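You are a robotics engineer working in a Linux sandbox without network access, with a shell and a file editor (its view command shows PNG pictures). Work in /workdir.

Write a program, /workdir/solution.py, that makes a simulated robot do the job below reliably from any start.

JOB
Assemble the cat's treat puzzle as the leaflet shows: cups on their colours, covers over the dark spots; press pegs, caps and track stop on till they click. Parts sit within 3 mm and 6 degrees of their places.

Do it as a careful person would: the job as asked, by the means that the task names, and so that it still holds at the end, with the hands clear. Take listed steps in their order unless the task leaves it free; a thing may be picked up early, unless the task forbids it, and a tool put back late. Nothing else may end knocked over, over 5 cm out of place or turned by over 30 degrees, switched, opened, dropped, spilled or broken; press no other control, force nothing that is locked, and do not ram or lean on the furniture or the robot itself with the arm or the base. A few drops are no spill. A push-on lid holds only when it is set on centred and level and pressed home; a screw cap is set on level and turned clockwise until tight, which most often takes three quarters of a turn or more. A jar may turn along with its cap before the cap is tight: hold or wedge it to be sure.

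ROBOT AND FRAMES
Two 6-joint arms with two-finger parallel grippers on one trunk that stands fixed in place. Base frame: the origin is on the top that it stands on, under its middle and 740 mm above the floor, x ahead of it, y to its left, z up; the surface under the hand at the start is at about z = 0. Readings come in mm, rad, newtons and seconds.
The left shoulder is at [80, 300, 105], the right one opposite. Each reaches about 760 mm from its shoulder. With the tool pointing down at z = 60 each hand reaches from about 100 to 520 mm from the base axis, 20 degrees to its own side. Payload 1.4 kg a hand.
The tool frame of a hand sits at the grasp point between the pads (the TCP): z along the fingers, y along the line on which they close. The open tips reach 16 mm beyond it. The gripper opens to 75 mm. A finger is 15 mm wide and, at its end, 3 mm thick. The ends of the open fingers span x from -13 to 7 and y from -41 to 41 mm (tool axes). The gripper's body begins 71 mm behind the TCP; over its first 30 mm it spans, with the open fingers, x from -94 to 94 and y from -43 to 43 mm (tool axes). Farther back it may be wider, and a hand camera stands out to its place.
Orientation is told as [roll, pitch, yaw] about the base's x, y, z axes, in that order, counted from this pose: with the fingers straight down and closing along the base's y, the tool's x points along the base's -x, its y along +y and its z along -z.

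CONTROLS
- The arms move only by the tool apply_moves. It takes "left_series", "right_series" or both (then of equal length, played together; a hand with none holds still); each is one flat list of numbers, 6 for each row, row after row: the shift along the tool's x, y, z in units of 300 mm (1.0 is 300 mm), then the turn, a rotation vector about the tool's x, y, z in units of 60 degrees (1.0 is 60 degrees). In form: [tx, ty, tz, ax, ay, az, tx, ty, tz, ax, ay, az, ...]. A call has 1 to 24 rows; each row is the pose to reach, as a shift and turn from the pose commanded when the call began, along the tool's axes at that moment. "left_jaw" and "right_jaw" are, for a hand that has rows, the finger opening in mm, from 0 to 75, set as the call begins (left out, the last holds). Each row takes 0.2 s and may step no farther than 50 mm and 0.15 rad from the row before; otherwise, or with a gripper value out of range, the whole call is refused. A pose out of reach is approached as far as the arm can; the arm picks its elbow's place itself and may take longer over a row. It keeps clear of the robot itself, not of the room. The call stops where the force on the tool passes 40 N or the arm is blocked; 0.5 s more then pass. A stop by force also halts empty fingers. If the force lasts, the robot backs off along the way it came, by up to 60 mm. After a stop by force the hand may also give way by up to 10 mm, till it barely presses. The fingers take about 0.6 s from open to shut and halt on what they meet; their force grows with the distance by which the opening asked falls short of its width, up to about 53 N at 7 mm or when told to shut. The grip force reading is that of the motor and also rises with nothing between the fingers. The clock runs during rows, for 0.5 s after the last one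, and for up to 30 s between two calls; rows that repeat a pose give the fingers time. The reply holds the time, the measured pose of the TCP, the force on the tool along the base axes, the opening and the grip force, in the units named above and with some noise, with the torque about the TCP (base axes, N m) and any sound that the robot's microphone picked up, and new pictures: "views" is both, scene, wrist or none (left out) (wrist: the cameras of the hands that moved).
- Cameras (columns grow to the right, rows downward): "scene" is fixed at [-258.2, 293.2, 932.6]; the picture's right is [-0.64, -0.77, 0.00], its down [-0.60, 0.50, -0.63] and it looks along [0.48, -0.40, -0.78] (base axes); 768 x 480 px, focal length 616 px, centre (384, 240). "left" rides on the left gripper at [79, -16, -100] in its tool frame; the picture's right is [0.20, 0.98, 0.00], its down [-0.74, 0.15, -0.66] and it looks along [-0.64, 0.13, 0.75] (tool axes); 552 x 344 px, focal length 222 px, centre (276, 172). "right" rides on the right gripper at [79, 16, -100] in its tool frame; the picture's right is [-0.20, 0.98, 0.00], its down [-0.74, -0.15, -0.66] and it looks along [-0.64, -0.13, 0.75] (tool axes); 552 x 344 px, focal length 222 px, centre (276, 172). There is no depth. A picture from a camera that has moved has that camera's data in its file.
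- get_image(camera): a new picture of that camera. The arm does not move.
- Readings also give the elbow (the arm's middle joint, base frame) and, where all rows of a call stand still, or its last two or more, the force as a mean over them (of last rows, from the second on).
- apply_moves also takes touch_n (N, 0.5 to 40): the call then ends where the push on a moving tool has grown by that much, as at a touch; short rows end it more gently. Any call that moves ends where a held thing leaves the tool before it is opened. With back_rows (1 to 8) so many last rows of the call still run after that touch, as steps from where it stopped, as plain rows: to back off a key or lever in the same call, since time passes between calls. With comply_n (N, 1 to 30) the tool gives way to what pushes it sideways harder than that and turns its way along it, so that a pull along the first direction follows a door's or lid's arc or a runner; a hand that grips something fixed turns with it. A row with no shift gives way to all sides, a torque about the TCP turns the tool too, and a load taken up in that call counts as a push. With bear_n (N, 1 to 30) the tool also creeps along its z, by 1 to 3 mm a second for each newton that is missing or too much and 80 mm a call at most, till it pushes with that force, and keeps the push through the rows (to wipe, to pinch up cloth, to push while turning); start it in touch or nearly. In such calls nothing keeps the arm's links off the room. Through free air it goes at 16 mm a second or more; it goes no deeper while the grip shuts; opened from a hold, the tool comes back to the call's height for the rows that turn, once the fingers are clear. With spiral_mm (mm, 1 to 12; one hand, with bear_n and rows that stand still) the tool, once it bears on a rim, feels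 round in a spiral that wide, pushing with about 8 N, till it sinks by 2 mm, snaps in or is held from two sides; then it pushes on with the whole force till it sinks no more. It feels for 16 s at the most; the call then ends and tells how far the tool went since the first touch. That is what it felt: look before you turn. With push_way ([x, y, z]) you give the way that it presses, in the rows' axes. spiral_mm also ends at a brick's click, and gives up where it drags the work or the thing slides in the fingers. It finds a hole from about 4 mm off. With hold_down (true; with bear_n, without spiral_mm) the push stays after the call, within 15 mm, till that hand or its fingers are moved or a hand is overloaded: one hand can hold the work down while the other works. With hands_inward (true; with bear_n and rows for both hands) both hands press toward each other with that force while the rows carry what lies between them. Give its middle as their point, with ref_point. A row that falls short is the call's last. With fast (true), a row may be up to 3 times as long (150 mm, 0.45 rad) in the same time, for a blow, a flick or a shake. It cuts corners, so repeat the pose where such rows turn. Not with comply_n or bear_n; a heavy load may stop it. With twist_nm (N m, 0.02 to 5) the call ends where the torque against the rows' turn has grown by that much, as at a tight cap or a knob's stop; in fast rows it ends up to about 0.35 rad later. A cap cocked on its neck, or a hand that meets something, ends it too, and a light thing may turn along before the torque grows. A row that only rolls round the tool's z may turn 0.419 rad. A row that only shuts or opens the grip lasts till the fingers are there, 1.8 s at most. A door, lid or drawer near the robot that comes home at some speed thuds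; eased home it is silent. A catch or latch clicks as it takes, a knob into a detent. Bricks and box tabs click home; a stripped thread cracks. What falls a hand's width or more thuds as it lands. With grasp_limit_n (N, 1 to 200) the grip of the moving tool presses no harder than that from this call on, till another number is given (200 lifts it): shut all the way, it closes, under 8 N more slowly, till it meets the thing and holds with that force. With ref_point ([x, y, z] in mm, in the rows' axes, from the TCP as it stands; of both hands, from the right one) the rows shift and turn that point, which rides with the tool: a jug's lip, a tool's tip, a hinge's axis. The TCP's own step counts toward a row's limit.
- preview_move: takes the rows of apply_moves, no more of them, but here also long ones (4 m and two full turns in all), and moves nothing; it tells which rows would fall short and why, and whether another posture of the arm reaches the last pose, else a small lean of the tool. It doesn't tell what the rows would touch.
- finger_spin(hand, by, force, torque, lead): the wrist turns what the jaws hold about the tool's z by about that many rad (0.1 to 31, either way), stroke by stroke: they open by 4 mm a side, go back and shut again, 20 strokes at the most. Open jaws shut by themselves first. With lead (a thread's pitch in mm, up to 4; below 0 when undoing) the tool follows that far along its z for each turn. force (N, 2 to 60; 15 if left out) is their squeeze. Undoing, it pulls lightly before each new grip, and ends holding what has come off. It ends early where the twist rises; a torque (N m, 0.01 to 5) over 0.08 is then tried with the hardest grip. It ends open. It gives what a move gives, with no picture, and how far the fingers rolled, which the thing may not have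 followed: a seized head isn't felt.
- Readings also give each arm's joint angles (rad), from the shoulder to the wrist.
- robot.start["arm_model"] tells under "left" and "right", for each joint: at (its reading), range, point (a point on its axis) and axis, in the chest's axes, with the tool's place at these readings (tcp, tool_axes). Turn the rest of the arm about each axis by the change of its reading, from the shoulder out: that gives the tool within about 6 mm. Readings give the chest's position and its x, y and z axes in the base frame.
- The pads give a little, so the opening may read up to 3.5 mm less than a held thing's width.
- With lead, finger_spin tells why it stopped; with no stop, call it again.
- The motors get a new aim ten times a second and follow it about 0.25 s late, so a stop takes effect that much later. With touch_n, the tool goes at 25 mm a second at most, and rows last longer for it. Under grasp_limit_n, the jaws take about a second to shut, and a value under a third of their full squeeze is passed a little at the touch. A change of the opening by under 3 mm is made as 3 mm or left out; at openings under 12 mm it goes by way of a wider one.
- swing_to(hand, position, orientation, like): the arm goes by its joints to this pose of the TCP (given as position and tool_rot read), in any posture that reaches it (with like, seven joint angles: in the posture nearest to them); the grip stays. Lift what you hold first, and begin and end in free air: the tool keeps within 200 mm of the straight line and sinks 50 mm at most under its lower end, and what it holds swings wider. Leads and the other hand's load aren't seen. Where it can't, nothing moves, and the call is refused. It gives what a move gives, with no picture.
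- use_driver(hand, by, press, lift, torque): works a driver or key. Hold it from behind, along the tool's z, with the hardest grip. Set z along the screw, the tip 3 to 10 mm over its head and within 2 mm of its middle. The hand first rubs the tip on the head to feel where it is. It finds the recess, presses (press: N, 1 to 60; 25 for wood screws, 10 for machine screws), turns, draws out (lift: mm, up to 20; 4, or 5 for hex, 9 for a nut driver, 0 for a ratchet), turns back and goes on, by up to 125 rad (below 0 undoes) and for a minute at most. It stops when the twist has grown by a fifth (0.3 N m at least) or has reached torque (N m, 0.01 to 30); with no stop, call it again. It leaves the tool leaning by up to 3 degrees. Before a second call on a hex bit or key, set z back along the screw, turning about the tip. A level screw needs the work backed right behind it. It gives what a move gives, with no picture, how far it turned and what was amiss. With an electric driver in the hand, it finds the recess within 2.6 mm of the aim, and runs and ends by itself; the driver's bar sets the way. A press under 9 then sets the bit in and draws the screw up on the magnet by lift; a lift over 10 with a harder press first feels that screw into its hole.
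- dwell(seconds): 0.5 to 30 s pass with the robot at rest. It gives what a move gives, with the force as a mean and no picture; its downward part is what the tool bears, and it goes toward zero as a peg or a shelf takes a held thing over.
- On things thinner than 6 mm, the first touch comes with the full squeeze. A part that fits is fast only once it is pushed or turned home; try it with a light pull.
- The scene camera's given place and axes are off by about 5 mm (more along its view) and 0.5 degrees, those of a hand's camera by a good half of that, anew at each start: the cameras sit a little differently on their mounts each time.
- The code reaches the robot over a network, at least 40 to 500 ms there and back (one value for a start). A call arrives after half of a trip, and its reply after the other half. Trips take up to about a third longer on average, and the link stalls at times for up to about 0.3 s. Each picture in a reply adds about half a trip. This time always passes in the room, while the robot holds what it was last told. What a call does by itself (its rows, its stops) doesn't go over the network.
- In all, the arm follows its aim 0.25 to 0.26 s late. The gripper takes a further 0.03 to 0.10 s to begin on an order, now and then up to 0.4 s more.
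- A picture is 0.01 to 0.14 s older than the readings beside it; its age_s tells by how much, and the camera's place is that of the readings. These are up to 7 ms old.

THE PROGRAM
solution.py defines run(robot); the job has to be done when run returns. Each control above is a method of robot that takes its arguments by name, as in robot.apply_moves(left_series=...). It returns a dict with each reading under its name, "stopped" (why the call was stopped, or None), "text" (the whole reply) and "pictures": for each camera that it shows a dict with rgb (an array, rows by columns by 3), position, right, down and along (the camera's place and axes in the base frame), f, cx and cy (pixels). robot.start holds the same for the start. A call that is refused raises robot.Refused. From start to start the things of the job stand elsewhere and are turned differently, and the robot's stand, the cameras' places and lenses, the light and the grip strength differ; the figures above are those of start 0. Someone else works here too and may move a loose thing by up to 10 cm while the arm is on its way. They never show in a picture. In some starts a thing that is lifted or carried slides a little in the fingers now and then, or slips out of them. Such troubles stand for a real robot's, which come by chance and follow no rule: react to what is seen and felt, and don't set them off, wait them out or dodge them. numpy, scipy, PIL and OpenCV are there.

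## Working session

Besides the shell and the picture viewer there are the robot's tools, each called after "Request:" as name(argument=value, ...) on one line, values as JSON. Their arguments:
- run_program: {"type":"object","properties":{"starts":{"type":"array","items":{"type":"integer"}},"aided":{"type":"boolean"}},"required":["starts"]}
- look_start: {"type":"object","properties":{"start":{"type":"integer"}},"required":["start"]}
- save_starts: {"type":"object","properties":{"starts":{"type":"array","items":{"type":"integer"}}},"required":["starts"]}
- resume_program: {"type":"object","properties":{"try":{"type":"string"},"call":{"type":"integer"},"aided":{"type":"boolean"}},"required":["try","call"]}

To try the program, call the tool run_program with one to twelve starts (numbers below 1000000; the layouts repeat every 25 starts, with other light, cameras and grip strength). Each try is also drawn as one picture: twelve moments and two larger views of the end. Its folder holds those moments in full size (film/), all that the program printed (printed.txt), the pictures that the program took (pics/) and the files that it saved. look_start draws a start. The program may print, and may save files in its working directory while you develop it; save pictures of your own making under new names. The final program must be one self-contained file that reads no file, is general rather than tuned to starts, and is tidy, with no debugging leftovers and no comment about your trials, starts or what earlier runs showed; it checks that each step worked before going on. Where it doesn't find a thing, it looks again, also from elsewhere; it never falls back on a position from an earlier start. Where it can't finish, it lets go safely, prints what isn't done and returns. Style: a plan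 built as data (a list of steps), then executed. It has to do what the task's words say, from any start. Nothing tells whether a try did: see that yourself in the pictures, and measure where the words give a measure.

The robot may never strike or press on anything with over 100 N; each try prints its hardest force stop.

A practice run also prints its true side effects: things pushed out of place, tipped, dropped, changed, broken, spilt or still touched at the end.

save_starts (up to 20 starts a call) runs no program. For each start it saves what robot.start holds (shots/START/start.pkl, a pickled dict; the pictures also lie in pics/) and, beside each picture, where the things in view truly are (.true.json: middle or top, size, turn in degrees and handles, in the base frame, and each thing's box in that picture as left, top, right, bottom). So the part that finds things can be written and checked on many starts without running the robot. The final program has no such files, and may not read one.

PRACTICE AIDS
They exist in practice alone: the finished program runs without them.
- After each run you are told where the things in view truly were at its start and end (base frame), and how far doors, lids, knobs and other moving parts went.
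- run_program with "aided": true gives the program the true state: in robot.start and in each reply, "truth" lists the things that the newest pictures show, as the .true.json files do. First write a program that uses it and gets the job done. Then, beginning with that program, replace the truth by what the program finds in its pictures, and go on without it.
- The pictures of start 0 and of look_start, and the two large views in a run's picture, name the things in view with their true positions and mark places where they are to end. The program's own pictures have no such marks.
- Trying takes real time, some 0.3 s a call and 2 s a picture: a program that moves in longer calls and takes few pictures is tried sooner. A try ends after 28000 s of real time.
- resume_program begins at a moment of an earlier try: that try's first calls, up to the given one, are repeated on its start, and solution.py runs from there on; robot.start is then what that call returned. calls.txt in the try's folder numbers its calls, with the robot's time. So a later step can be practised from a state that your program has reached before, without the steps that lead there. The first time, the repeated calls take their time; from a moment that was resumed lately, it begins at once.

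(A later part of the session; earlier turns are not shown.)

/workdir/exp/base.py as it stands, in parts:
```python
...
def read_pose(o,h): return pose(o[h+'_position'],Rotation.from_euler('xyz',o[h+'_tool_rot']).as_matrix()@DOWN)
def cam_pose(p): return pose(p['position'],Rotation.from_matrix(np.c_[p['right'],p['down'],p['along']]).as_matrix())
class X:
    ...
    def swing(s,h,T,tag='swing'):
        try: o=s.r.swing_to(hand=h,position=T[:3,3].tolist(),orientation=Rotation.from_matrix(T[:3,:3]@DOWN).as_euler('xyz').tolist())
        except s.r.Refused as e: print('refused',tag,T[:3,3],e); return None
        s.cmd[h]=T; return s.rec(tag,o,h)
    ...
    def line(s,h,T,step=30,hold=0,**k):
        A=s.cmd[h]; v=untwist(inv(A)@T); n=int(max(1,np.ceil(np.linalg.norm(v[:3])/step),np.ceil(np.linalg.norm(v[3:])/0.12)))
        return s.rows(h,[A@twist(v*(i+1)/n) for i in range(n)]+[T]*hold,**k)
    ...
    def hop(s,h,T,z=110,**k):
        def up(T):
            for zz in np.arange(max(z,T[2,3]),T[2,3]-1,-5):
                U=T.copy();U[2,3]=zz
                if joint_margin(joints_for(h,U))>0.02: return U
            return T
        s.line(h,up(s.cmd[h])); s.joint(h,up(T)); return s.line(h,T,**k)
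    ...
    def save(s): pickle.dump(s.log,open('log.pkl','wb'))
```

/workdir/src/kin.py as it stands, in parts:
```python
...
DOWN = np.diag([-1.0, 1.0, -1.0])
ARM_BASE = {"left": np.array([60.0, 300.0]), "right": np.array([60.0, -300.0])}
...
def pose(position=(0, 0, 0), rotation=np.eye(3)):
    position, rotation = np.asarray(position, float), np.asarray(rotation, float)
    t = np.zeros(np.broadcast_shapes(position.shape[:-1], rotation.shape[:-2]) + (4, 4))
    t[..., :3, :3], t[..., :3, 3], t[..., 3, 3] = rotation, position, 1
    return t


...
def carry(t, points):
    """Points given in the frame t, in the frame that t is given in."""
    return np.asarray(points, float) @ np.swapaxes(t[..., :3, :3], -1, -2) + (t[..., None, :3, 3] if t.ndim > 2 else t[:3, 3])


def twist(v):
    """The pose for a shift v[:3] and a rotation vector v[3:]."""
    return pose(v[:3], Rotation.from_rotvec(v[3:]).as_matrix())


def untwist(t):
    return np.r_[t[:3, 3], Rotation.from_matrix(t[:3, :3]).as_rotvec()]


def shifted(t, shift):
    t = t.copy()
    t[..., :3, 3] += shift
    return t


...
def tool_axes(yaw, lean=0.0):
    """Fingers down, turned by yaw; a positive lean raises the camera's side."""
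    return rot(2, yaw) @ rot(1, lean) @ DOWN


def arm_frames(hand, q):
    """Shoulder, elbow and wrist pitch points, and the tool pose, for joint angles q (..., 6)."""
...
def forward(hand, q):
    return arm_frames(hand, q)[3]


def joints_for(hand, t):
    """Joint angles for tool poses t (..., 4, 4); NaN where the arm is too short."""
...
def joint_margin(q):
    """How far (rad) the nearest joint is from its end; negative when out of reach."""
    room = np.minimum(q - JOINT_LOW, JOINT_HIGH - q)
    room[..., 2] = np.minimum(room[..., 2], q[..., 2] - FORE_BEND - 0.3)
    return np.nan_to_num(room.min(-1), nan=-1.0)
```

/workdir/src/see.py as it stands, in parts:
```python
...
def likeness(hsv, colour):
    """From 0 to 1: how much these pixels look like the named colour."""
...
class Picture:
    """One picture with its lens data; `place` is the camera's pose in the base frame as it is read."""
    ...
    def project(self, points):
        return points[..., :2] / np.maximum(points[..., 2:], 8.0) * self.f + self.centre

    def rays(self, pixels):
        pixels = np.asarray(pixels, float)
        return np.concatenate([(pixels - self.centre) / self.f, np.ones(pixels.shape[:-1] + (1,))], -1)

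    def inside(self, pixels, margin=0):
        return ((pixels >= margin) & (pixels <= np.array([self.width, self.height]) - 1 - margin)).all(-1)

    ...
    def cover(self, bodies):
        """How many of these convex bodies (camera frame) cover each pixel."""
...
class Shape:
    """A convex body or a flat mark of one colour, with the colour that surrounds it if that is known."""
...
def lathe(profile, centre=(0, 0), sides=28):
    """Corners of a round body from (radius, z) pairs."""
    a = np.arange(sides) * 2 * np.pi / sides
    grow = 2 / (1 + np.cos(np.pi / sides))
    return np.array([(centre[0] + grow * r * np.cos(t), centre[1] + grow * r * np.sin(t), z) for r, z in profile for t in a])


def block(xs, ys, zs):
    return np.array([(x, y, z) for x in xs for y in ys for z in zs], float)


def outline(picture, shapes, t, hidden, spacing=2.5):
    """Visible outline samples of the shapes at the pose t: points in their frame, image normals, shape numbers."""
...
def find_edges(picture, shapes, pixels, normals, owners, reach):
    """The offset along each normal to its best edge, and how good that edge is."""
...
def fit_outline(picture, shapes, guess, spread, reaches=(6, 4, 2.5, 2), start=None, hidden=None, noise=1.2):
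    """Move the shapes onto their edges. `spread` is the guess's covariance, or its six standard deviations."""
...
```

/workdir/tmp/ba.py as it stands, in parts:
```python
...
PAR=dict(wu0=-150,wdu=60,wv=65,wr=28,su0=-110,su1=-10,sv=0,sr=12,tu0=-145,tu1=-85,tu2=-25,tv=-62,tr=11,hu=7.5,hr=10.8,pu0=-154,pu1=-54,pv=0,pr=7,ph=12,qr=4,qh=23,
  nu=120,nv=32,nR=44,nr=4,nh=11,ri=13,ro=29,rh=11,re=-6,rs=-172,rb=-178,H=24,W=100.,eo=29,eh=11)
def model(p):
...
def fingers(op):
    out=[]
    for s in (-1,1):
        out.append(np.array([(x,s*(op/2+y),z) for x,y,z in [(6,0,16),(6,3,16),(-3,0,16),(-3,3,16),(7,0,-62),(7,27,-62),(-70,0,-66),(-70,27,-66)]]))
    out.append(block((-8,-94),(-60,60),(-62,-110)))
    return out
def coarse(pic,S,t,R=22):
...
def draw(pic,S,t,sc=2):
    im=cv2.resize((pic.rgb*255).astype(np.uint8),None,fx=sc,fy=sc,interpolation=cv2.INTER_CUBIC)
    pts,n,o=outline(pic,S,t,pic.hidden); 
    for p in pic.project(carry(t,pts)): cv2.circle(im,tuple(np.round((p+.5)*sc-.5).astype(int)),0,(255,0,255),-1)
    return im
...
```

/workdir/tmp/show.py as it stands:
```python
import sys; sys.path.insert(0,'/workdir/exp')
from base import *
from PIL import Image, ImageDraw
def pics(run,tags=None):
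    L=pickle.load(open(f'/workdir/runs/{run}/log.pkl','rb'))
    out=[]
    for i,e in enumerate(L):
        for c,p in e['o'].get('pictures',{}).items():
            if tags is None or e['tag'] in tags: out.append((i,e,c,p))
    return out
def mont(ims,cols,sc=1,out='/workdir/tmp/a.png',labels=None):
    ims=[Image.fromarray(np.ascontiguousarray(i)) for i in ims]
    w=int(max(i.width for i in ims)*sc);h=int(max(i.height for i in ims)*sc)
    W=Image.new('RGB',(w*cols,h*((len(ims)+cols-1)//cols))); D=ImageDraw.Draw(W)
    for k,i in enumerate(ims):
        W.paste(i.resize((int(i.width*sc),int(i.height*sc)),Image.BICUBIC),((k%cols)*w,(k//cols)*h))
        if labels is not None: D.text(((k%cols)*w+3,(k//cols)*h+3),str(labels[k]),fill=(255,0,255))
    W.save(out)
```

```bash
cd /workdir/tmp && python3 -c "
from show import *
P=pics('007_start25',['side','touch'])
import cv2
def g(a): return ((a/255.)**0.6*255).astype(np.uint8)
mont([g(p['rgb'][::-1,::-1][60:,126:426]) for i,e,c,p in P if c!='scene'],4,1.35)
L=pickle.load(open('../runs/007_start25/log.pkl','rb'))
s=[e for e in L if e['tag']=='step']
T0=s[0]['cmd']['right']
for e in s[:50]:
    T=read_pose(e['last'],'right'); print((e['cmd']['right'][:3,3]-T0[:3,3]).round(0),(T[:3,3]-T0[:3,3]).round(1),((joints_for('right',e['cmd']['right'])-joints_for('right',T))*1000).round(0).astype(int),e['last']['right_ft_force'])
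"
```

```text
[0. 0. 0.] [0.6 0.3 4.8] [ 0 12  6 -5  0 -4] [0.0, 0.6, 0.6]
[1. 0. 0.] [0.7 0.  3.6] [ 0 13  0 -3  1 -4] [0.0, -0.3, 1.4]
[2. 0. 0.] [ 0.6 -0.3  2.4] [ 0 13 -5 -1  0 -5] [-0.2, -0.4, -0.2]
[4. 0. 0.] [ 0.7 -1.1  0.5] [  0  11 -13  -1   1  -7] [-1.7, -0.6, -1.0]
[6. 0. 0.] [ 2.4 -0.9 -0.2] [ -1  11 -15   1   1 -10] [-1.8, -1.4, -0.8]
[8. 0. 0.] [ 5.  -0.7  0.2] [  0  12 -15   3   0 -10] [-2.0, -0.8, -1.0]
[6. 0. 0.] [ 5.  -0.5  0.3] [ 2  5 -5  0  0 -8] [-1.0, -0.1, -1.1]
[4. 0. 0.] [ 5.1 -0.2  0.3] [ 2 -1  3  0  1 -7] [1.1, -0.1, 0.6]
[2. 0. 0.] [ 2.1 -0.9 -1.7] [ 3 -7  1 -2  1 -6] [2.1, 1.5, 0.4]
[0. 0. 0.] [ 0.5 -1.2 -2.2] [  5 -11   3  -2  -1  -4] [1.5, 0.3, 0.7]
[-2.  0.  0.] [-1.8 -1.4 -1.7] [ 5 -9  3 -4 -1 -1] [2.9, 1.0, 0.2]
[-4.  0.  0.] [-3.8 -1.6 -2.1] [ 6 -9  1 -2 -1 -3] [2.2, 0.3, 0.7]
[-6.  0.  0.] [-5.3 -2.2 -1.7] [  9 -10   3  -4  -1   0] [2.1, 0.3, 1.1]
[-4.  0.  0.] [-5.  -2.2 -1.9] [ 7 -3 -6 -1 -1 -3] [0.4, -0.4, 0.2]
[-2.  0.  0.] [-4.8 -2.5 -2. ] [  6   4 -14   1  -1  -4] [-0.2, -0.6, -0.3]
[0. 0. 0.] [-3.1 -2.  -0.5] [  3  11 -16   2   1  -9] [-2.8, -0.7, -1.2]
[2. 0. 0.] [-1.  -2.  -0.1] [  4  14 -18   4   0 -10] [-2.0, -0.6, -1.2]
[2. 1. 0.] [-0.5 -1.1 -0.3] [  4  12 -16   4   0  -6] [-2.3, -1.2, -0.6]
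[2. 2. 0.] [-0.4 -1.2 -0.2] [  8  13 -17   4   0  -2] [-2.1, -1.5, -1.4]
[2. 4. 0.] [0.5 0.3 0. ] [ 10  13 -16   5   1  -2] [-2.3, -1.5, -1.0]
[2. 6. 0.] [1.3 2.2 0.1] [ 12  11 -13   5  -1   0] [-1.5, -1.2, -0.7]
[2. 8. 0.] [0.7 4.  0.3] [ 11  15 -17   7   0  -1] [-2.0, -1.4, -1.8]
[2. 6. 0.] [1.  3.6 0.3] [  7  12 -13   6   0  -5] [-1.6, -0.7, -0.9]
[2. 4. 0.] [1.5 2.7 0.3] [  5   9  -9   5   0 -11] [-0.8, 0.1, -0.4]
[2. 2. 0.] [1.6 2.2 0.4] [  1   6  -6   4   0 -15] [-1.2, -0.2, -0.4]
[2. 0. 0.] [2.5 0.7 0.4] [  1   4  -2   4   0 -17] [0.5, -0.4, 0.1]
[ 2. -2.  0.] [ 2.7 -0.8  0.4] [  0   1   1   2   0 -16] [1.0, 0.5, 0.2]
[ 2. -4.  0.] [ 3.3 -2.8  0.4] [  0  -1   3   2   0 -18] [0.2, 0.6, 0.4]
[ 2. -6.  0.] [ 2.8 -4.8 -0.4] [  0  -4   3   1   0 -18] [1.5, 1.0, 0.7]
[ 2. -4.  0.] [ 2.7 -4.6 -0.5] [  4  -1  -1   2   0 -12] [-0.1, 0.5, 0.8]
[ 2. -2.  0.] [ 2.3 -3.8 -0.8] [ 7  2 -5  4  0 -7] [-0.2, 0.2, -0.5]
[2. 0. 0.] [ 2.2 -3.1 -0.8] [11  4 -8  4  0 -3] [-1.0, 0.1, 0.1]
[2. 2. 0.] [ 1.3 -1.2 -0.6] [ 10   7 -11   4   0  -3] [-0.2, -0.6, -0.2]
[2. 2. 1.] [ 1.2 -1.2 -0.5] [ 10   5 -13   6  -1  -3] [-0.9, -1.0, -1.0]
[2. 2. 2.] [ 1.  -1.3 -0.3] [  9   5 -16   8   1  -4] [-1.5, -1.2, -1.0]
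[2. 2. 4.] [ 0.5 -1.4  0.5] [  9   4 -20  10   0  -3] [-2.3, -0.1, -1.6]
[2. 2. 6.] [ 0.8 -1.6  2. ] [ 10   3 -20  12   0  -1] [-0.3, -1.3, -1.2]
[2. 2. 8.] [ 1.5 -0.9  4.7] [  9   1 -15  10   0  -3] [-1.5, -1.8, -0.7]
[2. 2. 6.] [ 1.7 -0.8  4.6] [ 8  3 -9  4  1 -4] [0.2, -0.6, -0.6]
[2. 2. 4.] [ 2.  -0.8  4.5] [10  3 -2 -3 -1 -2] [-0.3, -0.8, 0.2]
[2. 2. 2.] [ 3.2 -0.3  4.1] [ 9  6  2 -2  0 -3] [1.1, -0.6, 1.2]
[2. 2. 0.] [ 2.9 -0.4  2.2] [ 9  7  1 -2  0 -3] [1.5, 0.5, 1.1]
[ 2.  2. -2.] [ 2.8 -0.3  0.1] [ 9  7  0 -2  0 -3] [0.9, 0.4, 0.0]
[ 2.  2. -4.] [ 3.5 -0.1 -0.6] [10  8  5 -5 -1 -2] [0.3, 0.7, 0.2]
[ 2.  2. -6.] [ 2.3 -0.4 -3.7] [ 9  9 -2 -2  0 -3] [0.2, -0.8, 0.6]
[ 2.  2. -4.] [ 1.9 -0.3 -3.6] [ 8  8 -8  3 -1 -4] [-3.4, -1.7, -0.9]
[ 2.  2. -2.] [ 1.3 -0.8 -3.2] [  8   8 -14   8   1  -4] [-1.6, -1.1, -0.9]
[2. 2. 0.] [ 1.4 -0.5 -2.4] [  8   5 -16  11   0  -4] [-1.4, -0.3, -1.0]
[2. 2. 2.] [ 1.5 -0.7 -0.2] [  8   5 -15  10   0  -4] [-0.5, -0.7, -0.4]
```

View /workdir/tmp/a.png

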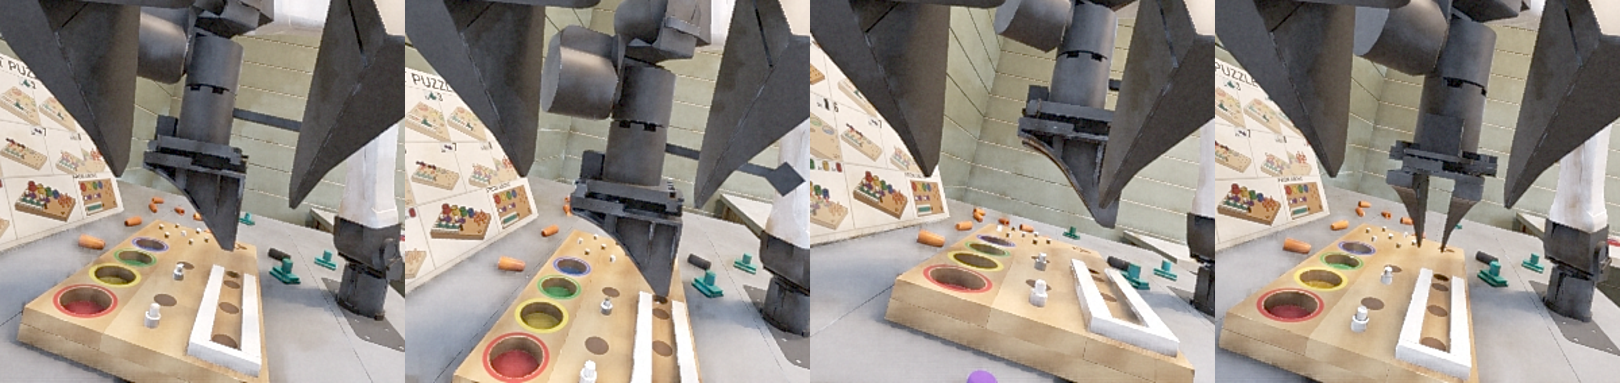

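```bash
cd /workdir
cd tmp && cat > cal.py <<'EOF'
from ba import *
p=dict(PAR); p.update({'wu0': -146, 'wdu': 60.0, 'wv': 64.2, 'wr': 27.9, 'su0': -106.0, 'su1': -6.0, 'sv': 0.1, 'sr': 11.8, 'tu0': -143, 'tu1': -83.0, 'tu2': -23, 'tv': -63.9, 'tr': 10.9, 'hu': 10.5, 'hr': 11.1, 'pu0': -150.1, 'pu1': -50.1, 'pv': 0.1, 'pr': 6.4, 'ph': 7.7, 'qr': 3.9, 'qh': 16.5, 'nu': 122, 'nv': 32., 'nR': 42.0, 'nr': 3.9, 'nh': 7.8, 'ri': 13.0, 'ro': 28.2, 'rh': 10.3, 're': -3.9, 'rs': -166.2, 'rb': -178.0, 'H': 30, 'W': 100, 'eo': 28.3, 'eh': 9.4})
S=model(p)
if __name__=='__main__':
  out={}
  for run,y,h in [('007_start25',-200,'right'),('007_start11',200,'left')]:
    B=pose((325,y,30),rot(2,-np.pi/2)); D=[]; prev=None
    for i,e,c,sh in pics(run,['step','cal']):
        pic=Picture(sh); Tr=read_pose(e['last'],c); C=inv(pic.place)@Tr
        pic.hidden=cv2.dilate(pic.cover([carry(C,f) for f in fingers(75)]),np.ones((13,13),np.uint8))
        g=inv(pic.place)@B; t=coarse(pic,S,g) if e['tag']=='cal' or prev is None else prev
        F=fit_outline(pic,S,g,[20,20,20,.1,.1,.1],(8,6,4,3,2),start=t); prev=F.t
        D.append(dict(tag=e['tag'],t=F.t,cov=F.cov,share=F.share,n=F.agree,Tr=Tr,C=C,cmd=e['cmd'][c],h=h,B=B,F=e['last'][c+'_ft_force']))
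    out[run]=D; print(np.array([d['share'] for d in D if d['tag']=='cal']))
  pickle.dump(out,open('cal.pkl','wb'))
EOF
python3 cal.py; cat > cal2.py <<'EOF'
from show import *
from scipy.optimize import least_squares
O=pickle.load(open('cal.pkl','rb'))
def grav(h,q):
    s,e,k,T=arm_frames(h,q); out=np.array([np.cos(q[0]),np.sin(q[0]),0]); g=carry(T,[-40,0,-100]); w=carry(T,-TCP_FROM_WRIST)
    t=np.array([-out[1],out[0],0]); a5=np.cross(t,(w-k)/74); dn=np.array([0,0,-1.])
    tq=lambda o,ax,ms: sum(m*np.cross(p-o,dn)@ax for m,p in ms)/100
    M=[(1.5,(s+e)/2),(1.0,(e+k)/2),(.5,k),(.4,w),(.8,g)]
    return np.array([0,tq(s,t,M),tq(e,t,M[1:]),tq(k,t,M[3:]),tq(w,-a5,M[4:]),0])
for run,D in O.items():
    h=D[0]['h']; q=np.array([joints_for(h,d['Tr']) for d in D]); qc=np.array([joints_for(h,d['cmd']) for d in D])
    dirn=np.sign(np.diff(q,axis=0,prepend=q[:1])); G=np.array([grav(h,x) for x in q])
    idx=[i for i,d in enumerate(D) if d['tag']=='cal' and d['share']>0.45 and d['n']>150]
    C=np.mean([untwist(d['C']) for d in D],0); C=twist(C)
    for use in ['off','off grav','off back','off grav back','off grav back scale']:
        def pred(z,i):
            qq=q[i]+z[:6]*.01+('grav' in use)*z[6:12]*G[i]*.001+('back' in use)*z[12:18]*dirn[i]*.001+('scale' in use)*z[27:33]*q[i]*.001
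            return forward(h,qq)@twist(z[18:24]*[1,1,1,.01,.01,.01])
        def res(z,ii=idx,raw=False):
            B=D[0]['B']@twist([z[24],z[25],0,0,0,z[26]*.01]); r=[]
            for i in ii:
                meas=B@inv(D[i]['t'])@C; r.append(untwist(inv(pred(z,i))@meas)*[1,1,1,100,100,100])
            return np.array(r) if raw else np.r_[np.ravel(r),z[:6]/5,z[6:18]/20,z[18:21]/3,z[21:24]/.4,z[24:27]/.5,z[27:]/20]
        z=least_squares(res,np.zeros(33),loss='soft_l1').x; r=res(z,raw=True)
        print(run,use,len(idx),'rms',r.std(0)*[1,1,1,.573,.573,.573]); 
        if 'grav back' in use: print('  off',z[:6]*.573,'grav',z[6:12],'back',z[12:18],'cam',z[18:24],'scale',z[27:])
    e=(qc-q)[idx]*1000; dd=dirn[idx]
    for j in range(6):
        A=np.c_[np.ones(len(e)),dd[:,j],G[idx,j]]; s=np.linalg.lstsq(A,e[:,j],rcond=None)[0]; print('  J',j+1,'bias,band,grav',s,'sd',(e[:,j]-A@s).std().round(1))
    r=res(z,range(0,49),True); print('steps: true-read sd',r.std(0)*[1,1,1,.573,.573,.573])
EOF
python3 cal2.py
```

```text
[0.78 0.65 0.84 0.91 0.83 0.95 0.83 0.76 0.67 0.62 0.8  0.95 0.69 0.8  0.91 0.59 0.77 0.82 0.89 0.68 0.64 0.87 0.77 0.86 0.76 0.65 0.67 0.85 0.95 0.92 0.88 0.8  0.92 0.76 0.79 0.9  0.8  0.87 0.87
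 0.94]
[0.82 0.56 0.82 0.91 0.84 0.95 0.86 0.83 0.76 0.6  0.86 0.95 0.74 0.86 0.66 0.8  0.72 0.93 0.78 0.7  0.87 0.81 0.89 0.83 0.79 0.66 0.83 0.93 0.95 0.9  0.77 0.9  0.8  0.81 0.88 0.81 0.86 0.92 0.88
 0.94]
007_start25 off 40 rms [0.91 0.71 0.72 0.27 0.34 0.23]
007_start25 off grav 40 rms [0.8  0.46 0.71 0.21 0.3  0.21]
007_start25 off back 40 rms [0.56 0.61 0.65 0.25 0.33 0.1 ]
007_start25 off grav back 40 rms [0.37 0.4  0.65 0.22 0.32 0.1 ]
  off [-1.14 -0.06 -0.68  1.56  1.96  0.33] grav [-0.    0.55  3.88  9.99 -7.89 -0.  ] back [-3.6  -0.52 -0.43 -0.48 -0.37 -1.51] cam [-0.87 -2.62 -0.63  0.43  0.25  0.02] scale [0. 0. 0. 0. 0. 0.]
007_start25 off grav back scale 40 rms [0.34 0.37 0.65 0.23 0.32 0.13]
  off [-1.12  0.04 -1.07  0.85  1.98  0.37] grav [-0.    0.65  4.1  11.9  -2.76  0.  ] back [-3.35 -0.66 -0.6  -0.59 -0.38 -1.66] cam [-0.9  -2.68 -1.15  0.47  0.28  0.02] scale [-3.6  -0.7   2.85  7.96  4.6   0.41]
  J 1 bias,band,grav [5.16 5.66 0.  ] sd 2.9
  J 2 bias,band,grav [11.12 10.28 -1.77] sd 4.3
  J 3 bias,band,grav [-25.67   7.34   4.24] sd 6.0
  J 4 bias,band,grav [-0.41  3.42 -5.64] sd 4.1
  J 5 bias,band,grav [ -1.09   7.03 -18.98] sd 3.4
  J 6 bias,band,grav [-9.47  8.4   0.  ] sd 3.3
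steps: true-read sd [0.51 0.85 0.21 0.04 0.07 0.15]
007_start11 off 39 rms [0.72 0.69 0.39 0.17 0.21 0.18]
007_start11 off grav 39 rms [0.65 0.54 0.33 0.13 0.18 0.17]
007_start11 off back 39 rms [0.5  0.63 0.27 0.18 0.19 0.09]
007_start11 off grav back 39 rms [0.39 0.51 0.27 0.14 0.19 0.09]
  off [ 0.83 -0.09  0.04  1.02 -1.24 -0.05] grav [ 0.    0.2   1.77 11.11 -3.63  0.  ] back [-3.13 -0.65  0.03 -0.47 -0.96 -1.5 ] cam [ 0.87  1.68  1.99 -0.08  0.12 -0.01] scale [0. 0. 0. 0. 0. 0.]
007_start11 off grav back scale 39 rms [0.34 0.5  0.28 0.13 0.19 0.16]
  off [ 0.8   0.18 -0.54  0.05 -1.23 -0.04] grav [-0.    0.02  2.68 14.1  -5.66 -0.  ] back [-2.77 -0.68 -0.04 -0.71 -0.92 -1.55] cam [ 0.81  1.67  1.35 -0.06  0.13 -0.01] scale [-4.92  0.66  2.08 11.48 -0.07  0.28]
  J 1 bias,band,grav [-1.29  3.09  0.  ] sd 3.4
  J 2 bias,band,grav [-2.43  8.01  0.38] sd 4.9
  J 3 bias,band,grav [-16.24   9.64   2.65] sd 3.8
  J 4 bias,band,grav [ 0.6   7.33 -0.73] sd 4.3
  J 5 bias,band,grav [ -0.64   7.43 -13.01] sd 4.0
  J 6 bias,band,grav [-1.04  6.95  0.  ] sd 3.8
steps: true-read sd [0.26 0.69 0.2  0.06 0.05 0.11]
```

```bash
cd /workdir
cd tmp && cat > pba.py <<'EOF'
from ba import *
def slider(p):
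    c=p['c']; oct_=[(sx*(22-c*k),sy*(p['w']-c*(1-k))) for sx in(-1,1) for sy in(-1,1) for k in(0,1)]
    return [Shape([(x,y,z) for x,y in oct_ for z in(0,p['fh'])],'teal'),Shape(block((-p['bl'],p['bl']),(-p['bw'],p['bw']),(p['fh'],p['bh'])),'teal'),Shape(lathe([(p['kr'],p['bh']),(p['kr'],31),(p['kr']-1,32)]),'teal')]
def cover(p):
    d=p['d']
    return [Shape(lathe([(p['rr'],0),(p['rr'],p['rh'])]),'purple'),Shape(block((0,d),(-p['aw'],p['aw']),(0,p['ah'])),'purple'),Shape(lathe([(17,0),(17,p['dh'])],(d,0)),'purple'),
      Shape(lathe([(p['kr'],p['dh']),(p['kr'],25),(p['kr']-1,26)],(p['kd'],0)),'purple'),Shape(lathe([(p['hr'],p['rh'])]),'purple',solid=False,hole=lathe([(p['hr'],0)]))]
def peg(p): return [Shape(lathe([(9,0),(p['r1'],9),(p['r2'],p['z2']),(p['r3'],37)]),'orange')]
def cap(p): return [Shape(lathe([(11,0),(11,p['z1']),(p['r2'],18)]),'white')]
def cup(p): return [Shape(lathe([(p['r0'],0),(p['r1'],3),(22,p['h'])]),'green')]
JOBS=dict(slider=(slider,dict(c=3,w=20,fh=6,bl=22,bw=12,bh=13,kr=9),pose((238,-711,0),rot(2,deg(152)))),
 cover=(cover,dict(d=44,rr=15,rh=7,aw=8,ah=7,dh=7,kr=6,kd=44,hr=7),pose((328,57,0),rot(2,deg(-36)))@pose((-23,0,0))),
 cap=(cap,dict(z1=16,r2=9),pose((286,191,0))),green=(cup,dict(r0=21,r1=22,h=44),pose((233,141,0))))
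def ba(V,mk,P,its=6,tiltsd=0.02):
    keys=list(P); p0=np.array([P[k] for k in keys],float); x=p0.copy(); g=[v[1].copy() for v in V]
    for it in range(its):
        S=mk(dict(zip(keys,x))); obs=[]
        for pic,t,_ in V:
            pts,n,o=outline(pic,S,t,pic.hidden,1.5); px=pic.project(carry(t,pts)); off,q=find_edges(pic,S,px,n,o,4 if it<3 else 2); k=q>0.25
            obs.append((px[k]+off[k,None]*n[k],n[k],o[k]))
        def res(z):
            S=mk(dict(zip(keys,z[:len(keys)]))); out=[]
            for j,((pic,t,_),(e,n,o)) in enumerate(zip(V,obs)):
                tt=t@twist(z[len(keys)+6*j:][:6]*[1,1,1,.01,.01,.01]); r=np.zeros(len(e))
                for s in np.unique(o):
                    m=o==s; pr=pic.project(carry(tt,S[s].points))@n[m].T; r[m]=(e[m]*n[m]).sum(1)-(pr.max(0) if S[s].hole is None else pr.min(0))
                out.append(r); out.append(untwist(inv(g[j])@tt)/[20,20,20,tiltsd*3,tiltsd*3,.3])
            return np.r_[np.concatenate(out),(z[:len(keys)]-p0)*.1]
        z=np.r_[x,np.zeros(6*len(V))]; r0=res(z); J=np.array([(res(z+0.01*d)-r0)/0.01 for d in np.eye(len(z))]).T
        for k in range(6):
            w=1/(1+(res(z)/0.6)**2); z=z-np.linalg.solve(J.T@(w[:,None]*J)+1e-2*np.eye(len(z)),J.T@(w*res(z)))
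        x=z[:len(keys)]
        for j,v in enumerate(V): v[1]=v[1]@twist(z[len(keys)+6*j:][:6]*[1,1,1,.01,.01,.01])
    print('med',np.median(np.abs(res(z))).round(2),{k:round(float(v),1) for k,v in zip(keys,x)}); return mk(dict(zip(keys,x)))
def crop(pic,S,t,r=55,sc=3):
    c=np.mean([pic.project(carry(t,s.points)).mean(0) for s in S],0).astype(int); im=np.pad(draw(pic,S,t,sc),((r*sc,r*sc),(r*sc,r*sc),(0,0)))
    c=np.clip(c,0,(pic.width,pic.height)); return im[c[1]*sc:(c[1]+2*r)*sc,c[0]*sc:(c[0]+2*r)*sc]
if __name__=='__main__':
  ims=[]
  A=pics('006_start0')
  for name in ['slider','cover','cap','green','peg']:
    V=[]
    if name=='peg':
        mk,P=peg,dict(r1=9,r2=7,z2=34,r3=5); items=[]
        for i,e,c,sh in A:
            for t in e['o'].get('truth',[]):
                if 'peg' in t['name']:
                    for sg in (0,180):
                        B=pose(t['centre'],rot(2,deg(t['yaw']+sg))@rot(1,deg(94)))@pose((0,0,-18.5)); q=carry(inv(cam_pose(sh))@B,[0,0,18])
                        if np.linalg.norm(q)<200 and q[2]>60 and abs(q[0]/q[2])<1 and -0.65<q[1]/q[2]<0: items.append((i,e,c,sh,B))
    else: mk,P,B=JOBS[name]; items=[(*a,B) for a in A if a[1]['tag']==name]
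    S=mk(P)
    for i,e,c,sh,B in items:
        pic=Picture(sh); C=inv(pic.place)@read_pose(e['last'],c)
        pic.hidden=cv2.dilate(pic.cover([carry(C,f) for f in fingers(75)]),np.ones((13,13),np.uint8))
        g=inv(pic.place)@B
        try: t=coarse(pic,S,g)
        except Exception: continue
        t=pose(t[:3,3],g[:3,:3]); F=fit_outline(pic,S,g,[20,20,20,.03,.03,.05],(10,8,6,4,3,2),start=t)
        if F.share>0.5: V.append([pic,F.t,i])
        if name=='peg': print(i,round(F.share,2),end='; ')
    print(name,len(V)); S=ba(V,mk,P); ims+=[crop(v[0],S,v[1]) for v in V[-2:]]
  mont(ims,5,0.9)
EOF
python3 pba.py
```

```text
slider 3
med 0.56 {'c': 4.1, 'w': 20.1, 'fh': 4.9, 'bl': 22.0, 'bw': 10.8, 'bh': 11.6, 'kr': 8.9}
cover 4
med 0.18 {'d': 44.0, 'rr': 15.1, 'rh': 8.0, 'aw': 9.0, 'ah': 7.4, 'dh': 7.2, 'kr': 6.8, 'kd': 44.4, 'hr': 7.3}
cap 4
med 0.15 {'z1': 13.4, 'r2': 8.4}
green 5
med 0.54 {'r0': 18.8, 'r1': 21.5, 'h': 46.6}
62 1.0; 62 0.63; 65 1.0; 65 0.63; peg 4
med 0.31 {'r1': 8.8, 'r2': 8.0, 'z2': 32.7, 'r3': 6.5}
```

View /workdir/tmp/a.png

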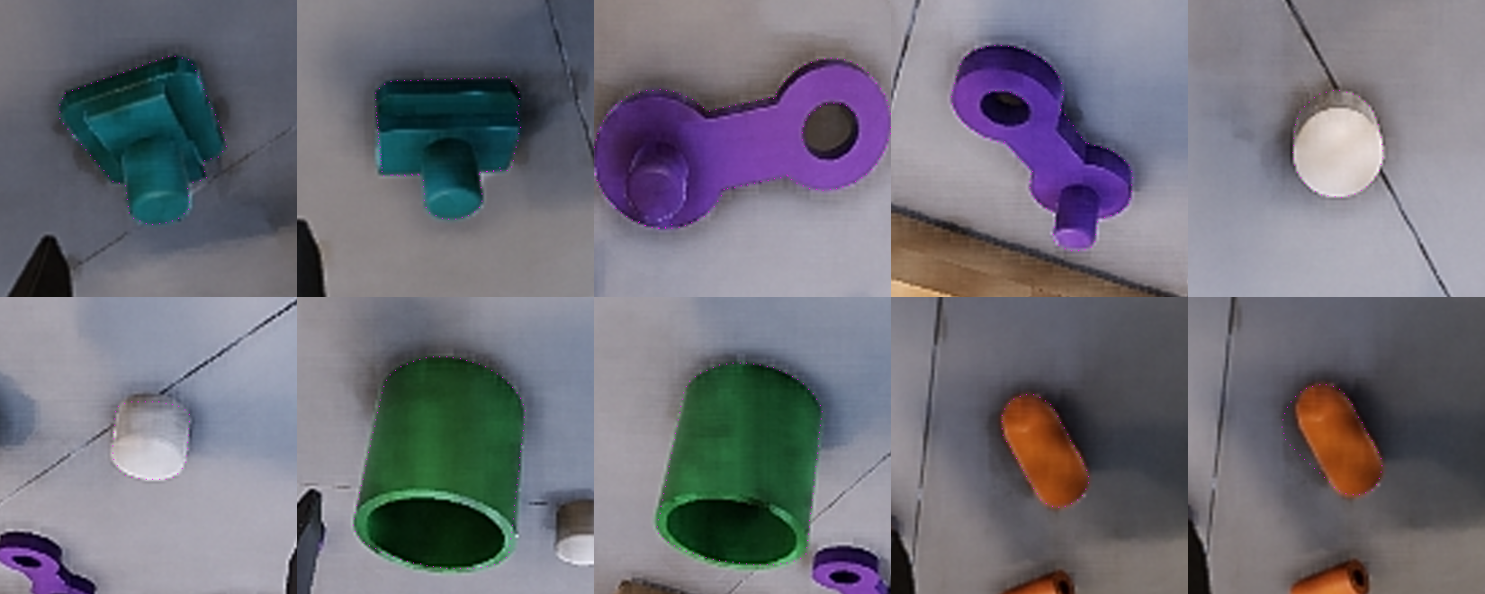

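```bash
cd /workdir
cd tmp && cat > pba2.py <<'EOF'
from pba import *
A=pics('006_start0'); ims=[]
for name,P in [('slider',dict(c=3,w=20,fh=5.5,bl=22,bw=11.5,bh=12,kr=9)),('green',dict(r0=22,r1=22,h=44))]:
    mk,_,B=JOBS[name]; S=mk(P); V=[]
    for i,e,c,sh in [a for a in A if a[1]['tag']==name]:
        pic=Picture(sh); g=inv(pic.place)@B; m=likeness(pic.hsv,S[0].colour)[:170]>0.5
        n,l,st,ce=cv2.connectedComponentsWithStats(m.astype(np.uint8)); k=1+st[1:,4].argmax()
        cc=np.argwhere(pic.cover([carry(g,s.points) for s in S])>0).mean(0)[::-1]; t=shifted(g,np.r_[(ce[k]-cc)*g[2,3]/pic.f,0])
        F=fit_outline(pic,S,g,[20,20,20,.06,.06,.1],(6,6,4,3,2,2),start=t); print(name,i,round(F.share,2),untwist(inv(g)@F.t)*[1,1,1,57,57,57]); V.append([pic,F.t,i])
    S=ba(V,mk,P)
    ims+=[crop(v[0],S,v[1],45,4) for v in V[:4]]
V=[]; P=dict(r1=9,r2=7,z2=34,r3=5); S=peg(P)
for i,e,c,sh in A:
    pic=Picture(sh); m=(likeness(pic.hsv,'orange')>0.5).astype(np.uint8); n,l,st,ce=cv2.connectedComponentsWithStats(m)
    for k in range(1,n):
        if not 450<st[k,4]<2500 or not pic.inside(ce[k],35): continue
        r=pic.place[:3,:3]@pic.rays(ce[k]); p=pic.place[:3,3]+r*(8-pic.place[2,3])/r[2]; best=None
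        for yaw in range(0,360,20):
            g=inv(pic.place)@pose(p,rot(2,deg(yaw))@rot(1,deg(93)))@pose((0,0,-17)); F=fit_outline(pic,S,g,[8,8,8,.15,.03,.01],(5,3,2))
            if best is None or F.share>best.share: best=F
        if best.share>0.85: V.append([pic,best.t,i])
print(len(V)); ba(V,peg,P,tiltsd=0.05)
mont(ims,4,1)
EOF
python3 pba2.py
```

```text
slider 50 0.82 [ 5.37 23.14 -2.25 -0.35 -0.75  1.27]
slider 53 0.93 [-3.88 12.76  2.92  2.13  0.12  2.27]
slider 56 0.99 [-4.3  19.58  6.65  4.14 -0.29  0.75]
slider 59 0.98 [-3.1  23.81  9.49  4.41  0.58  2.05]
med 0.39 {'c': 3.4, 'w': 20.0, 'fh': 0.3, 'bl': 22.0, 'bw': 11.6, 'bh': 7.8, 'kr': 8.8}
green 113 0.98 [ -1.94 -16.53   4.76  -2.21  -2.76  -0.25]
green 116 0.83 [  3.13 -13.73   0.5   -1.43  -2.81  -0.83]
green 119 0.66 [ 6.4  -7.19  0.3  -0.41 -1.95 -0.37]
green 122 0.97 [  4.12 -16.55   9.76  -0.68   0.89   0.16]
green 125 0.99 [  3.99 -11.26   5.34   1.75  -2.09  -0.67]
med 0.79 {'r0': 18.5, 'r1': 21.7, 'h': 47.6}
24
med 0.22 {'r1': 8.8, 'r2': 8.1, 'z2': 30.4, 'r3': 6.5}
```

View /workdir/tmp/a.png

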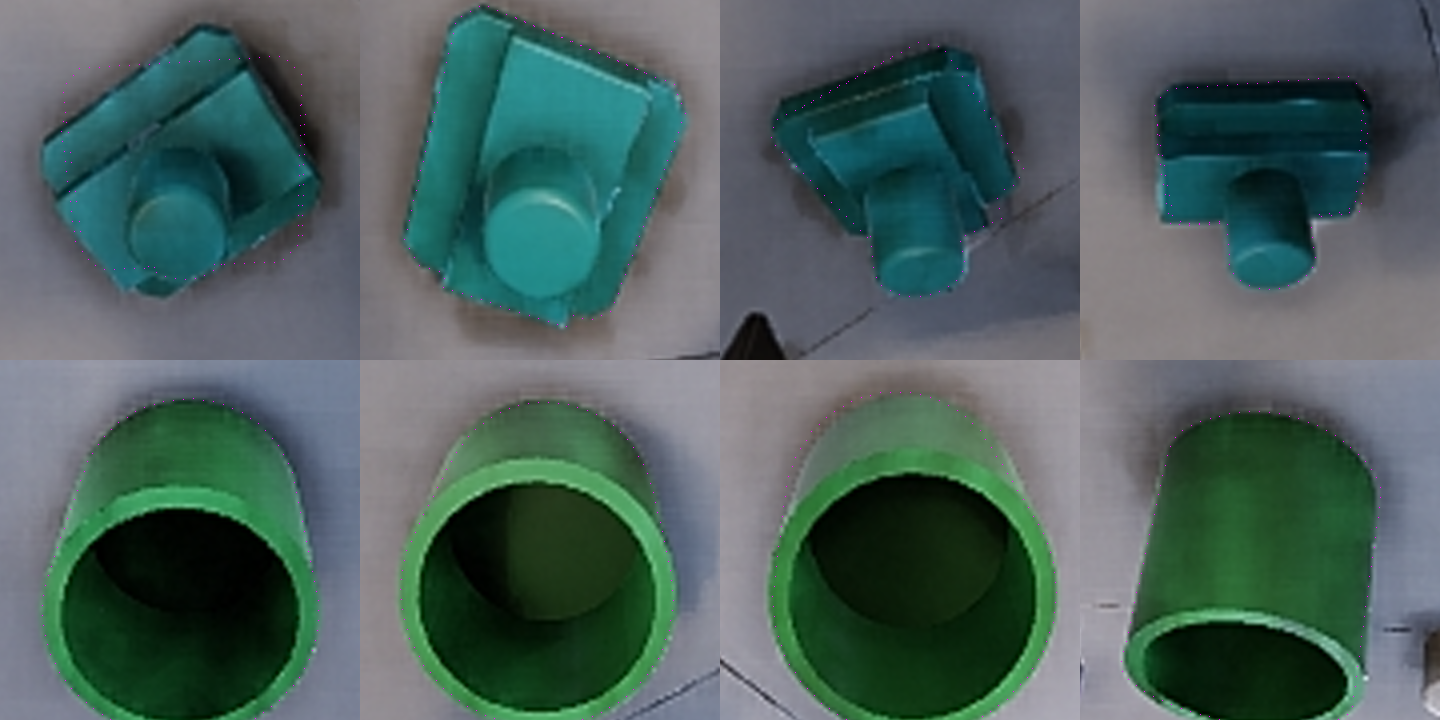

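```bash
cd /workdir
cat > solution.py <<'EOF'
import sys; sys.path.insert(0,'/workdir/exp')
from base import *
def run(robot):
    x=X(robot)
    for h in ('left','right'): x.swing(h,shifted(pose(x.T(h)[:3,3],DOWN),[-30,0,20]))
    x.line('right',x.cmd['right'],jaw=0)
    def view(h,P,yaw,lean,off,tag):
        R=tool_axes(yaw,lean); T=pose(np.array(P)-R@np.array(off,float),R)
        if joint_margin(joints_for(h,T))<0.03: print('no',tag,yaw,lean); return
        x.hop(h,T,tag=tag,hold=1,views='wrist')
    for P in [(580,-300,50),(580,-240,50),(600,-200,80),(650,-300,170),(650,-200,170),(610,-110,110)]:
        view('right',P,0,-0.75,(15,0,50),'leaf')
    x.hop('right',pose((300,-400,110),DOWN))
    for k in range(2):
        x.pic('scene'); t=[t for t in x.truth if 'stop' in t['name']][0]; print(t); P=np.array(t['centre']); d=P[:2]-ARM_BASE['right']; az=np.arctan2(d[1],d[0])
        for yaw in (-1.5,-0.5,0.5,1.5): view('right',P,az+yaw,0,(0,0,45),'stop')
    x.save()
EOF
```

```text
(no output)
```

Request:
run_program(starts=[10], aided=true)

```text
start 10: the program ran to its end; ended at 64 s after 44 calls; force stops 0; side effects: none; picture: runs/008_start10/film.png
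truly, at the start (base frame, mm): puzzle board middle [325.0, -200.0, 23.0], turned -90.0 degrees; red treat cup middle [256.0, 116.0, 22.0], turned 91.0 degrees; yellow treat cup middle [435.0, 49.0, 22.0], turned 65.0 degrees; green treat cup middle [64.0, 132.0, 22.0], turned 136.0 degrees; blue treat cup middle [168.0, -72.0, 22.0], turned 15.0 degrees; teal slider middle [469.0, -284.0, 16.0], turned -107.0 degrees; teal slider middle [110.0, -620.0, 16.0], turned -36.0 degrees; swivel cover middle [326.0, 309.0, 13.0], turned -81.0 degrees; swivel cover middle [537.0, 188.0, 13.0], turned -11.0 degrees; track stop middle [318.0, -475.0, 10.0], turned 115.0 degrees; pivot cap middle [500.0, 99.0, 9.0], turned -123.0 degrees; pivot cap middle [351.0, 127.0, 9.0], turned 163.0 degrees; orange peg middle [409.0, -486.0, 8.0], turned -52.0 degrees; orange peg middle [288.0, -616.0, 8.0], turned -133.0 degrees; orange peg middle [149.0, -517.0, 8.0], turned -134.0 degrees; orange peg middle [203.0, -422.0, 8.0], turned -120.0 degrees
truly, at the end (base frame, mm): puzzle board middle [325.0, -200.0, 23.0], turned -90.0 degrees; red treat cup middle [256.0, 116.0, 22.0], turned 91.0 degrees; yellow treat cup middle [435.0, 49.0, 22.0], turned 65.0 degrees; green treat cup middle [64.0, 132.0, 22.0], turned 136.0 degrees; blue treat cup middle [168.0, -72.0, 22.0], turned 15.0 degrees; teal slider middle [144.0, -246.0, 16.0], turned -142.0 degrees; teal slider middle [110.0, -620.0, 16.0], turned -36.0 degrees; swivel cover middle [326.0, 309.0, 13.0], turned -81.0 degrees; swivel cover middle [537.0, 188.0, 13.0], turned -11.0 degrees; track stop middle [318.0, -475.0, 10.0], turned 115.0 degrees; pivot cap middle [500.0, 99.0, 9.0], turned -123.0 degrees; pivot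 cap middle [351.0, 127.0, 9.0], turned 163.0 degrees; orange peg middle [409.0, -486.0, 8.0], turned -52.0 degrees; orange peg middle [288.0, -616.0, 8.0], turned -133.0 degrees; orange peg middle [149.0, -517.0, 8.0], turned -134.0 degrees; orange peg middle [203.0, -422.0, 8.0], turned -120.0 degrees
no leaf 0 -0.75
no leaf 0 -0.75
{'name': 'track stop', 'centre': [318.0, -475.0, 10.0], 'size': [20.0, 20.0, 42.0], 'yaw': 115.0, 'tilt': 90, 'foot_top_z': [0.0, 20.0]}
{'name': 'track stop', 'centre': [318.0, -475.0, 10.0], 'size': [20.0, 20.0, 42.0], 'yaw': 115.0, 'tilt': 90, 'foot_top_z': [0.0, 20.0]}
```

```bash
cd /workdir/tmp && ls ../runs | tail -1 && python3 -c "
from show import *
import os
r=sorted(os.listdir('../runs'))[-1]
P=pics(r,['leaf'])
mont([p['rgb'][::-1,::-1][130:,106:446] for i,e,c,p in P],3,1.55)
P=pics(r,['stop'])
mont([p['rgb'][70:170,220:330] for i,e,c,p in P[-4:]],4,3,out='/workdir/tmp/b.png')
"
```

```text
008_start10
```

View /workdir/tmp/a.png

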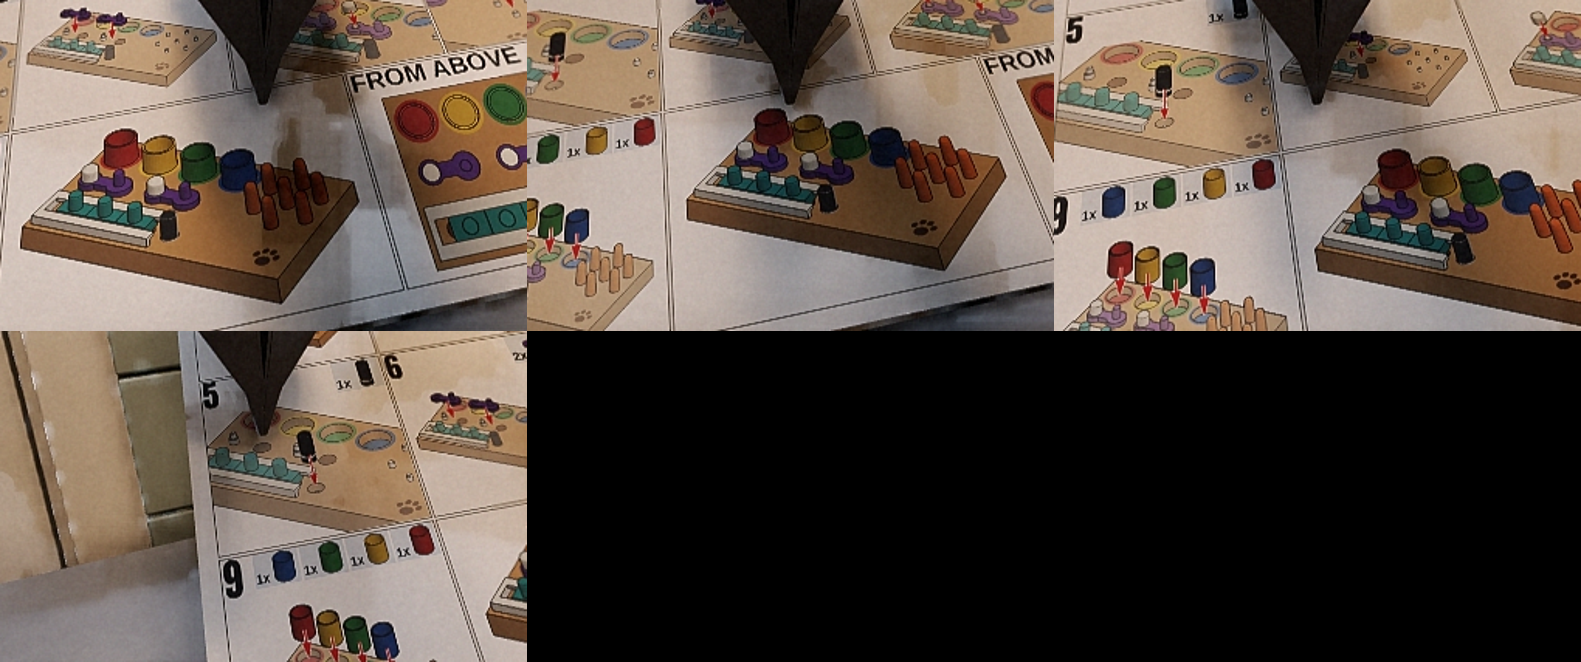

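View /workdir/tmp/b.png

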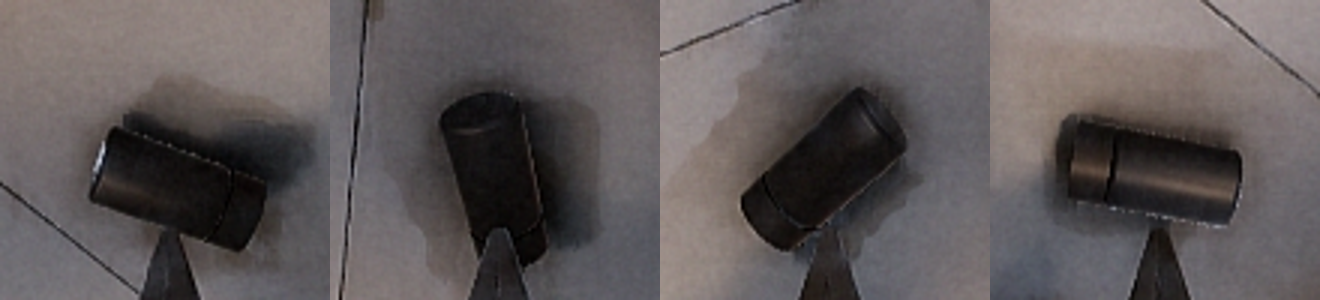

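```bash
cd /workdir
cat > solution.py <<'EOF'
import sys; sys.path.insert(0,'/workdir/exp')
from base import *
def run(robot):
    x=X(robot)
    for h in ('left','right'): x.swing(h,shifted(pose(x.T(h)[:3,3],DOWN),[-30,0,20]))
    x.line('right',x.cmd['right'],jaw=0)
    def view(h,P,yaw,lean,off,tag):
        R=tool_axes(yaw,lean); T=pose(np.array(P)-R@np.array(off,float),R)
        if joint_margin(joints_for(h,T))<0.03: print('no',tag,yaw,lean); return
        x.hop(h,T,tag=tag,hold=1,views='wrist')
    for P,l in [((585,-385,55),-0.7),((590,-385,70),-0.75),((640,-170,165),-1.0),((640,-290,165),-1.0),((640,-380,165),-1.0)]:
        view('right',P,0,l,(15,0,45),'leaf')
    x.save()
EOF
```

```text
(no output)
```

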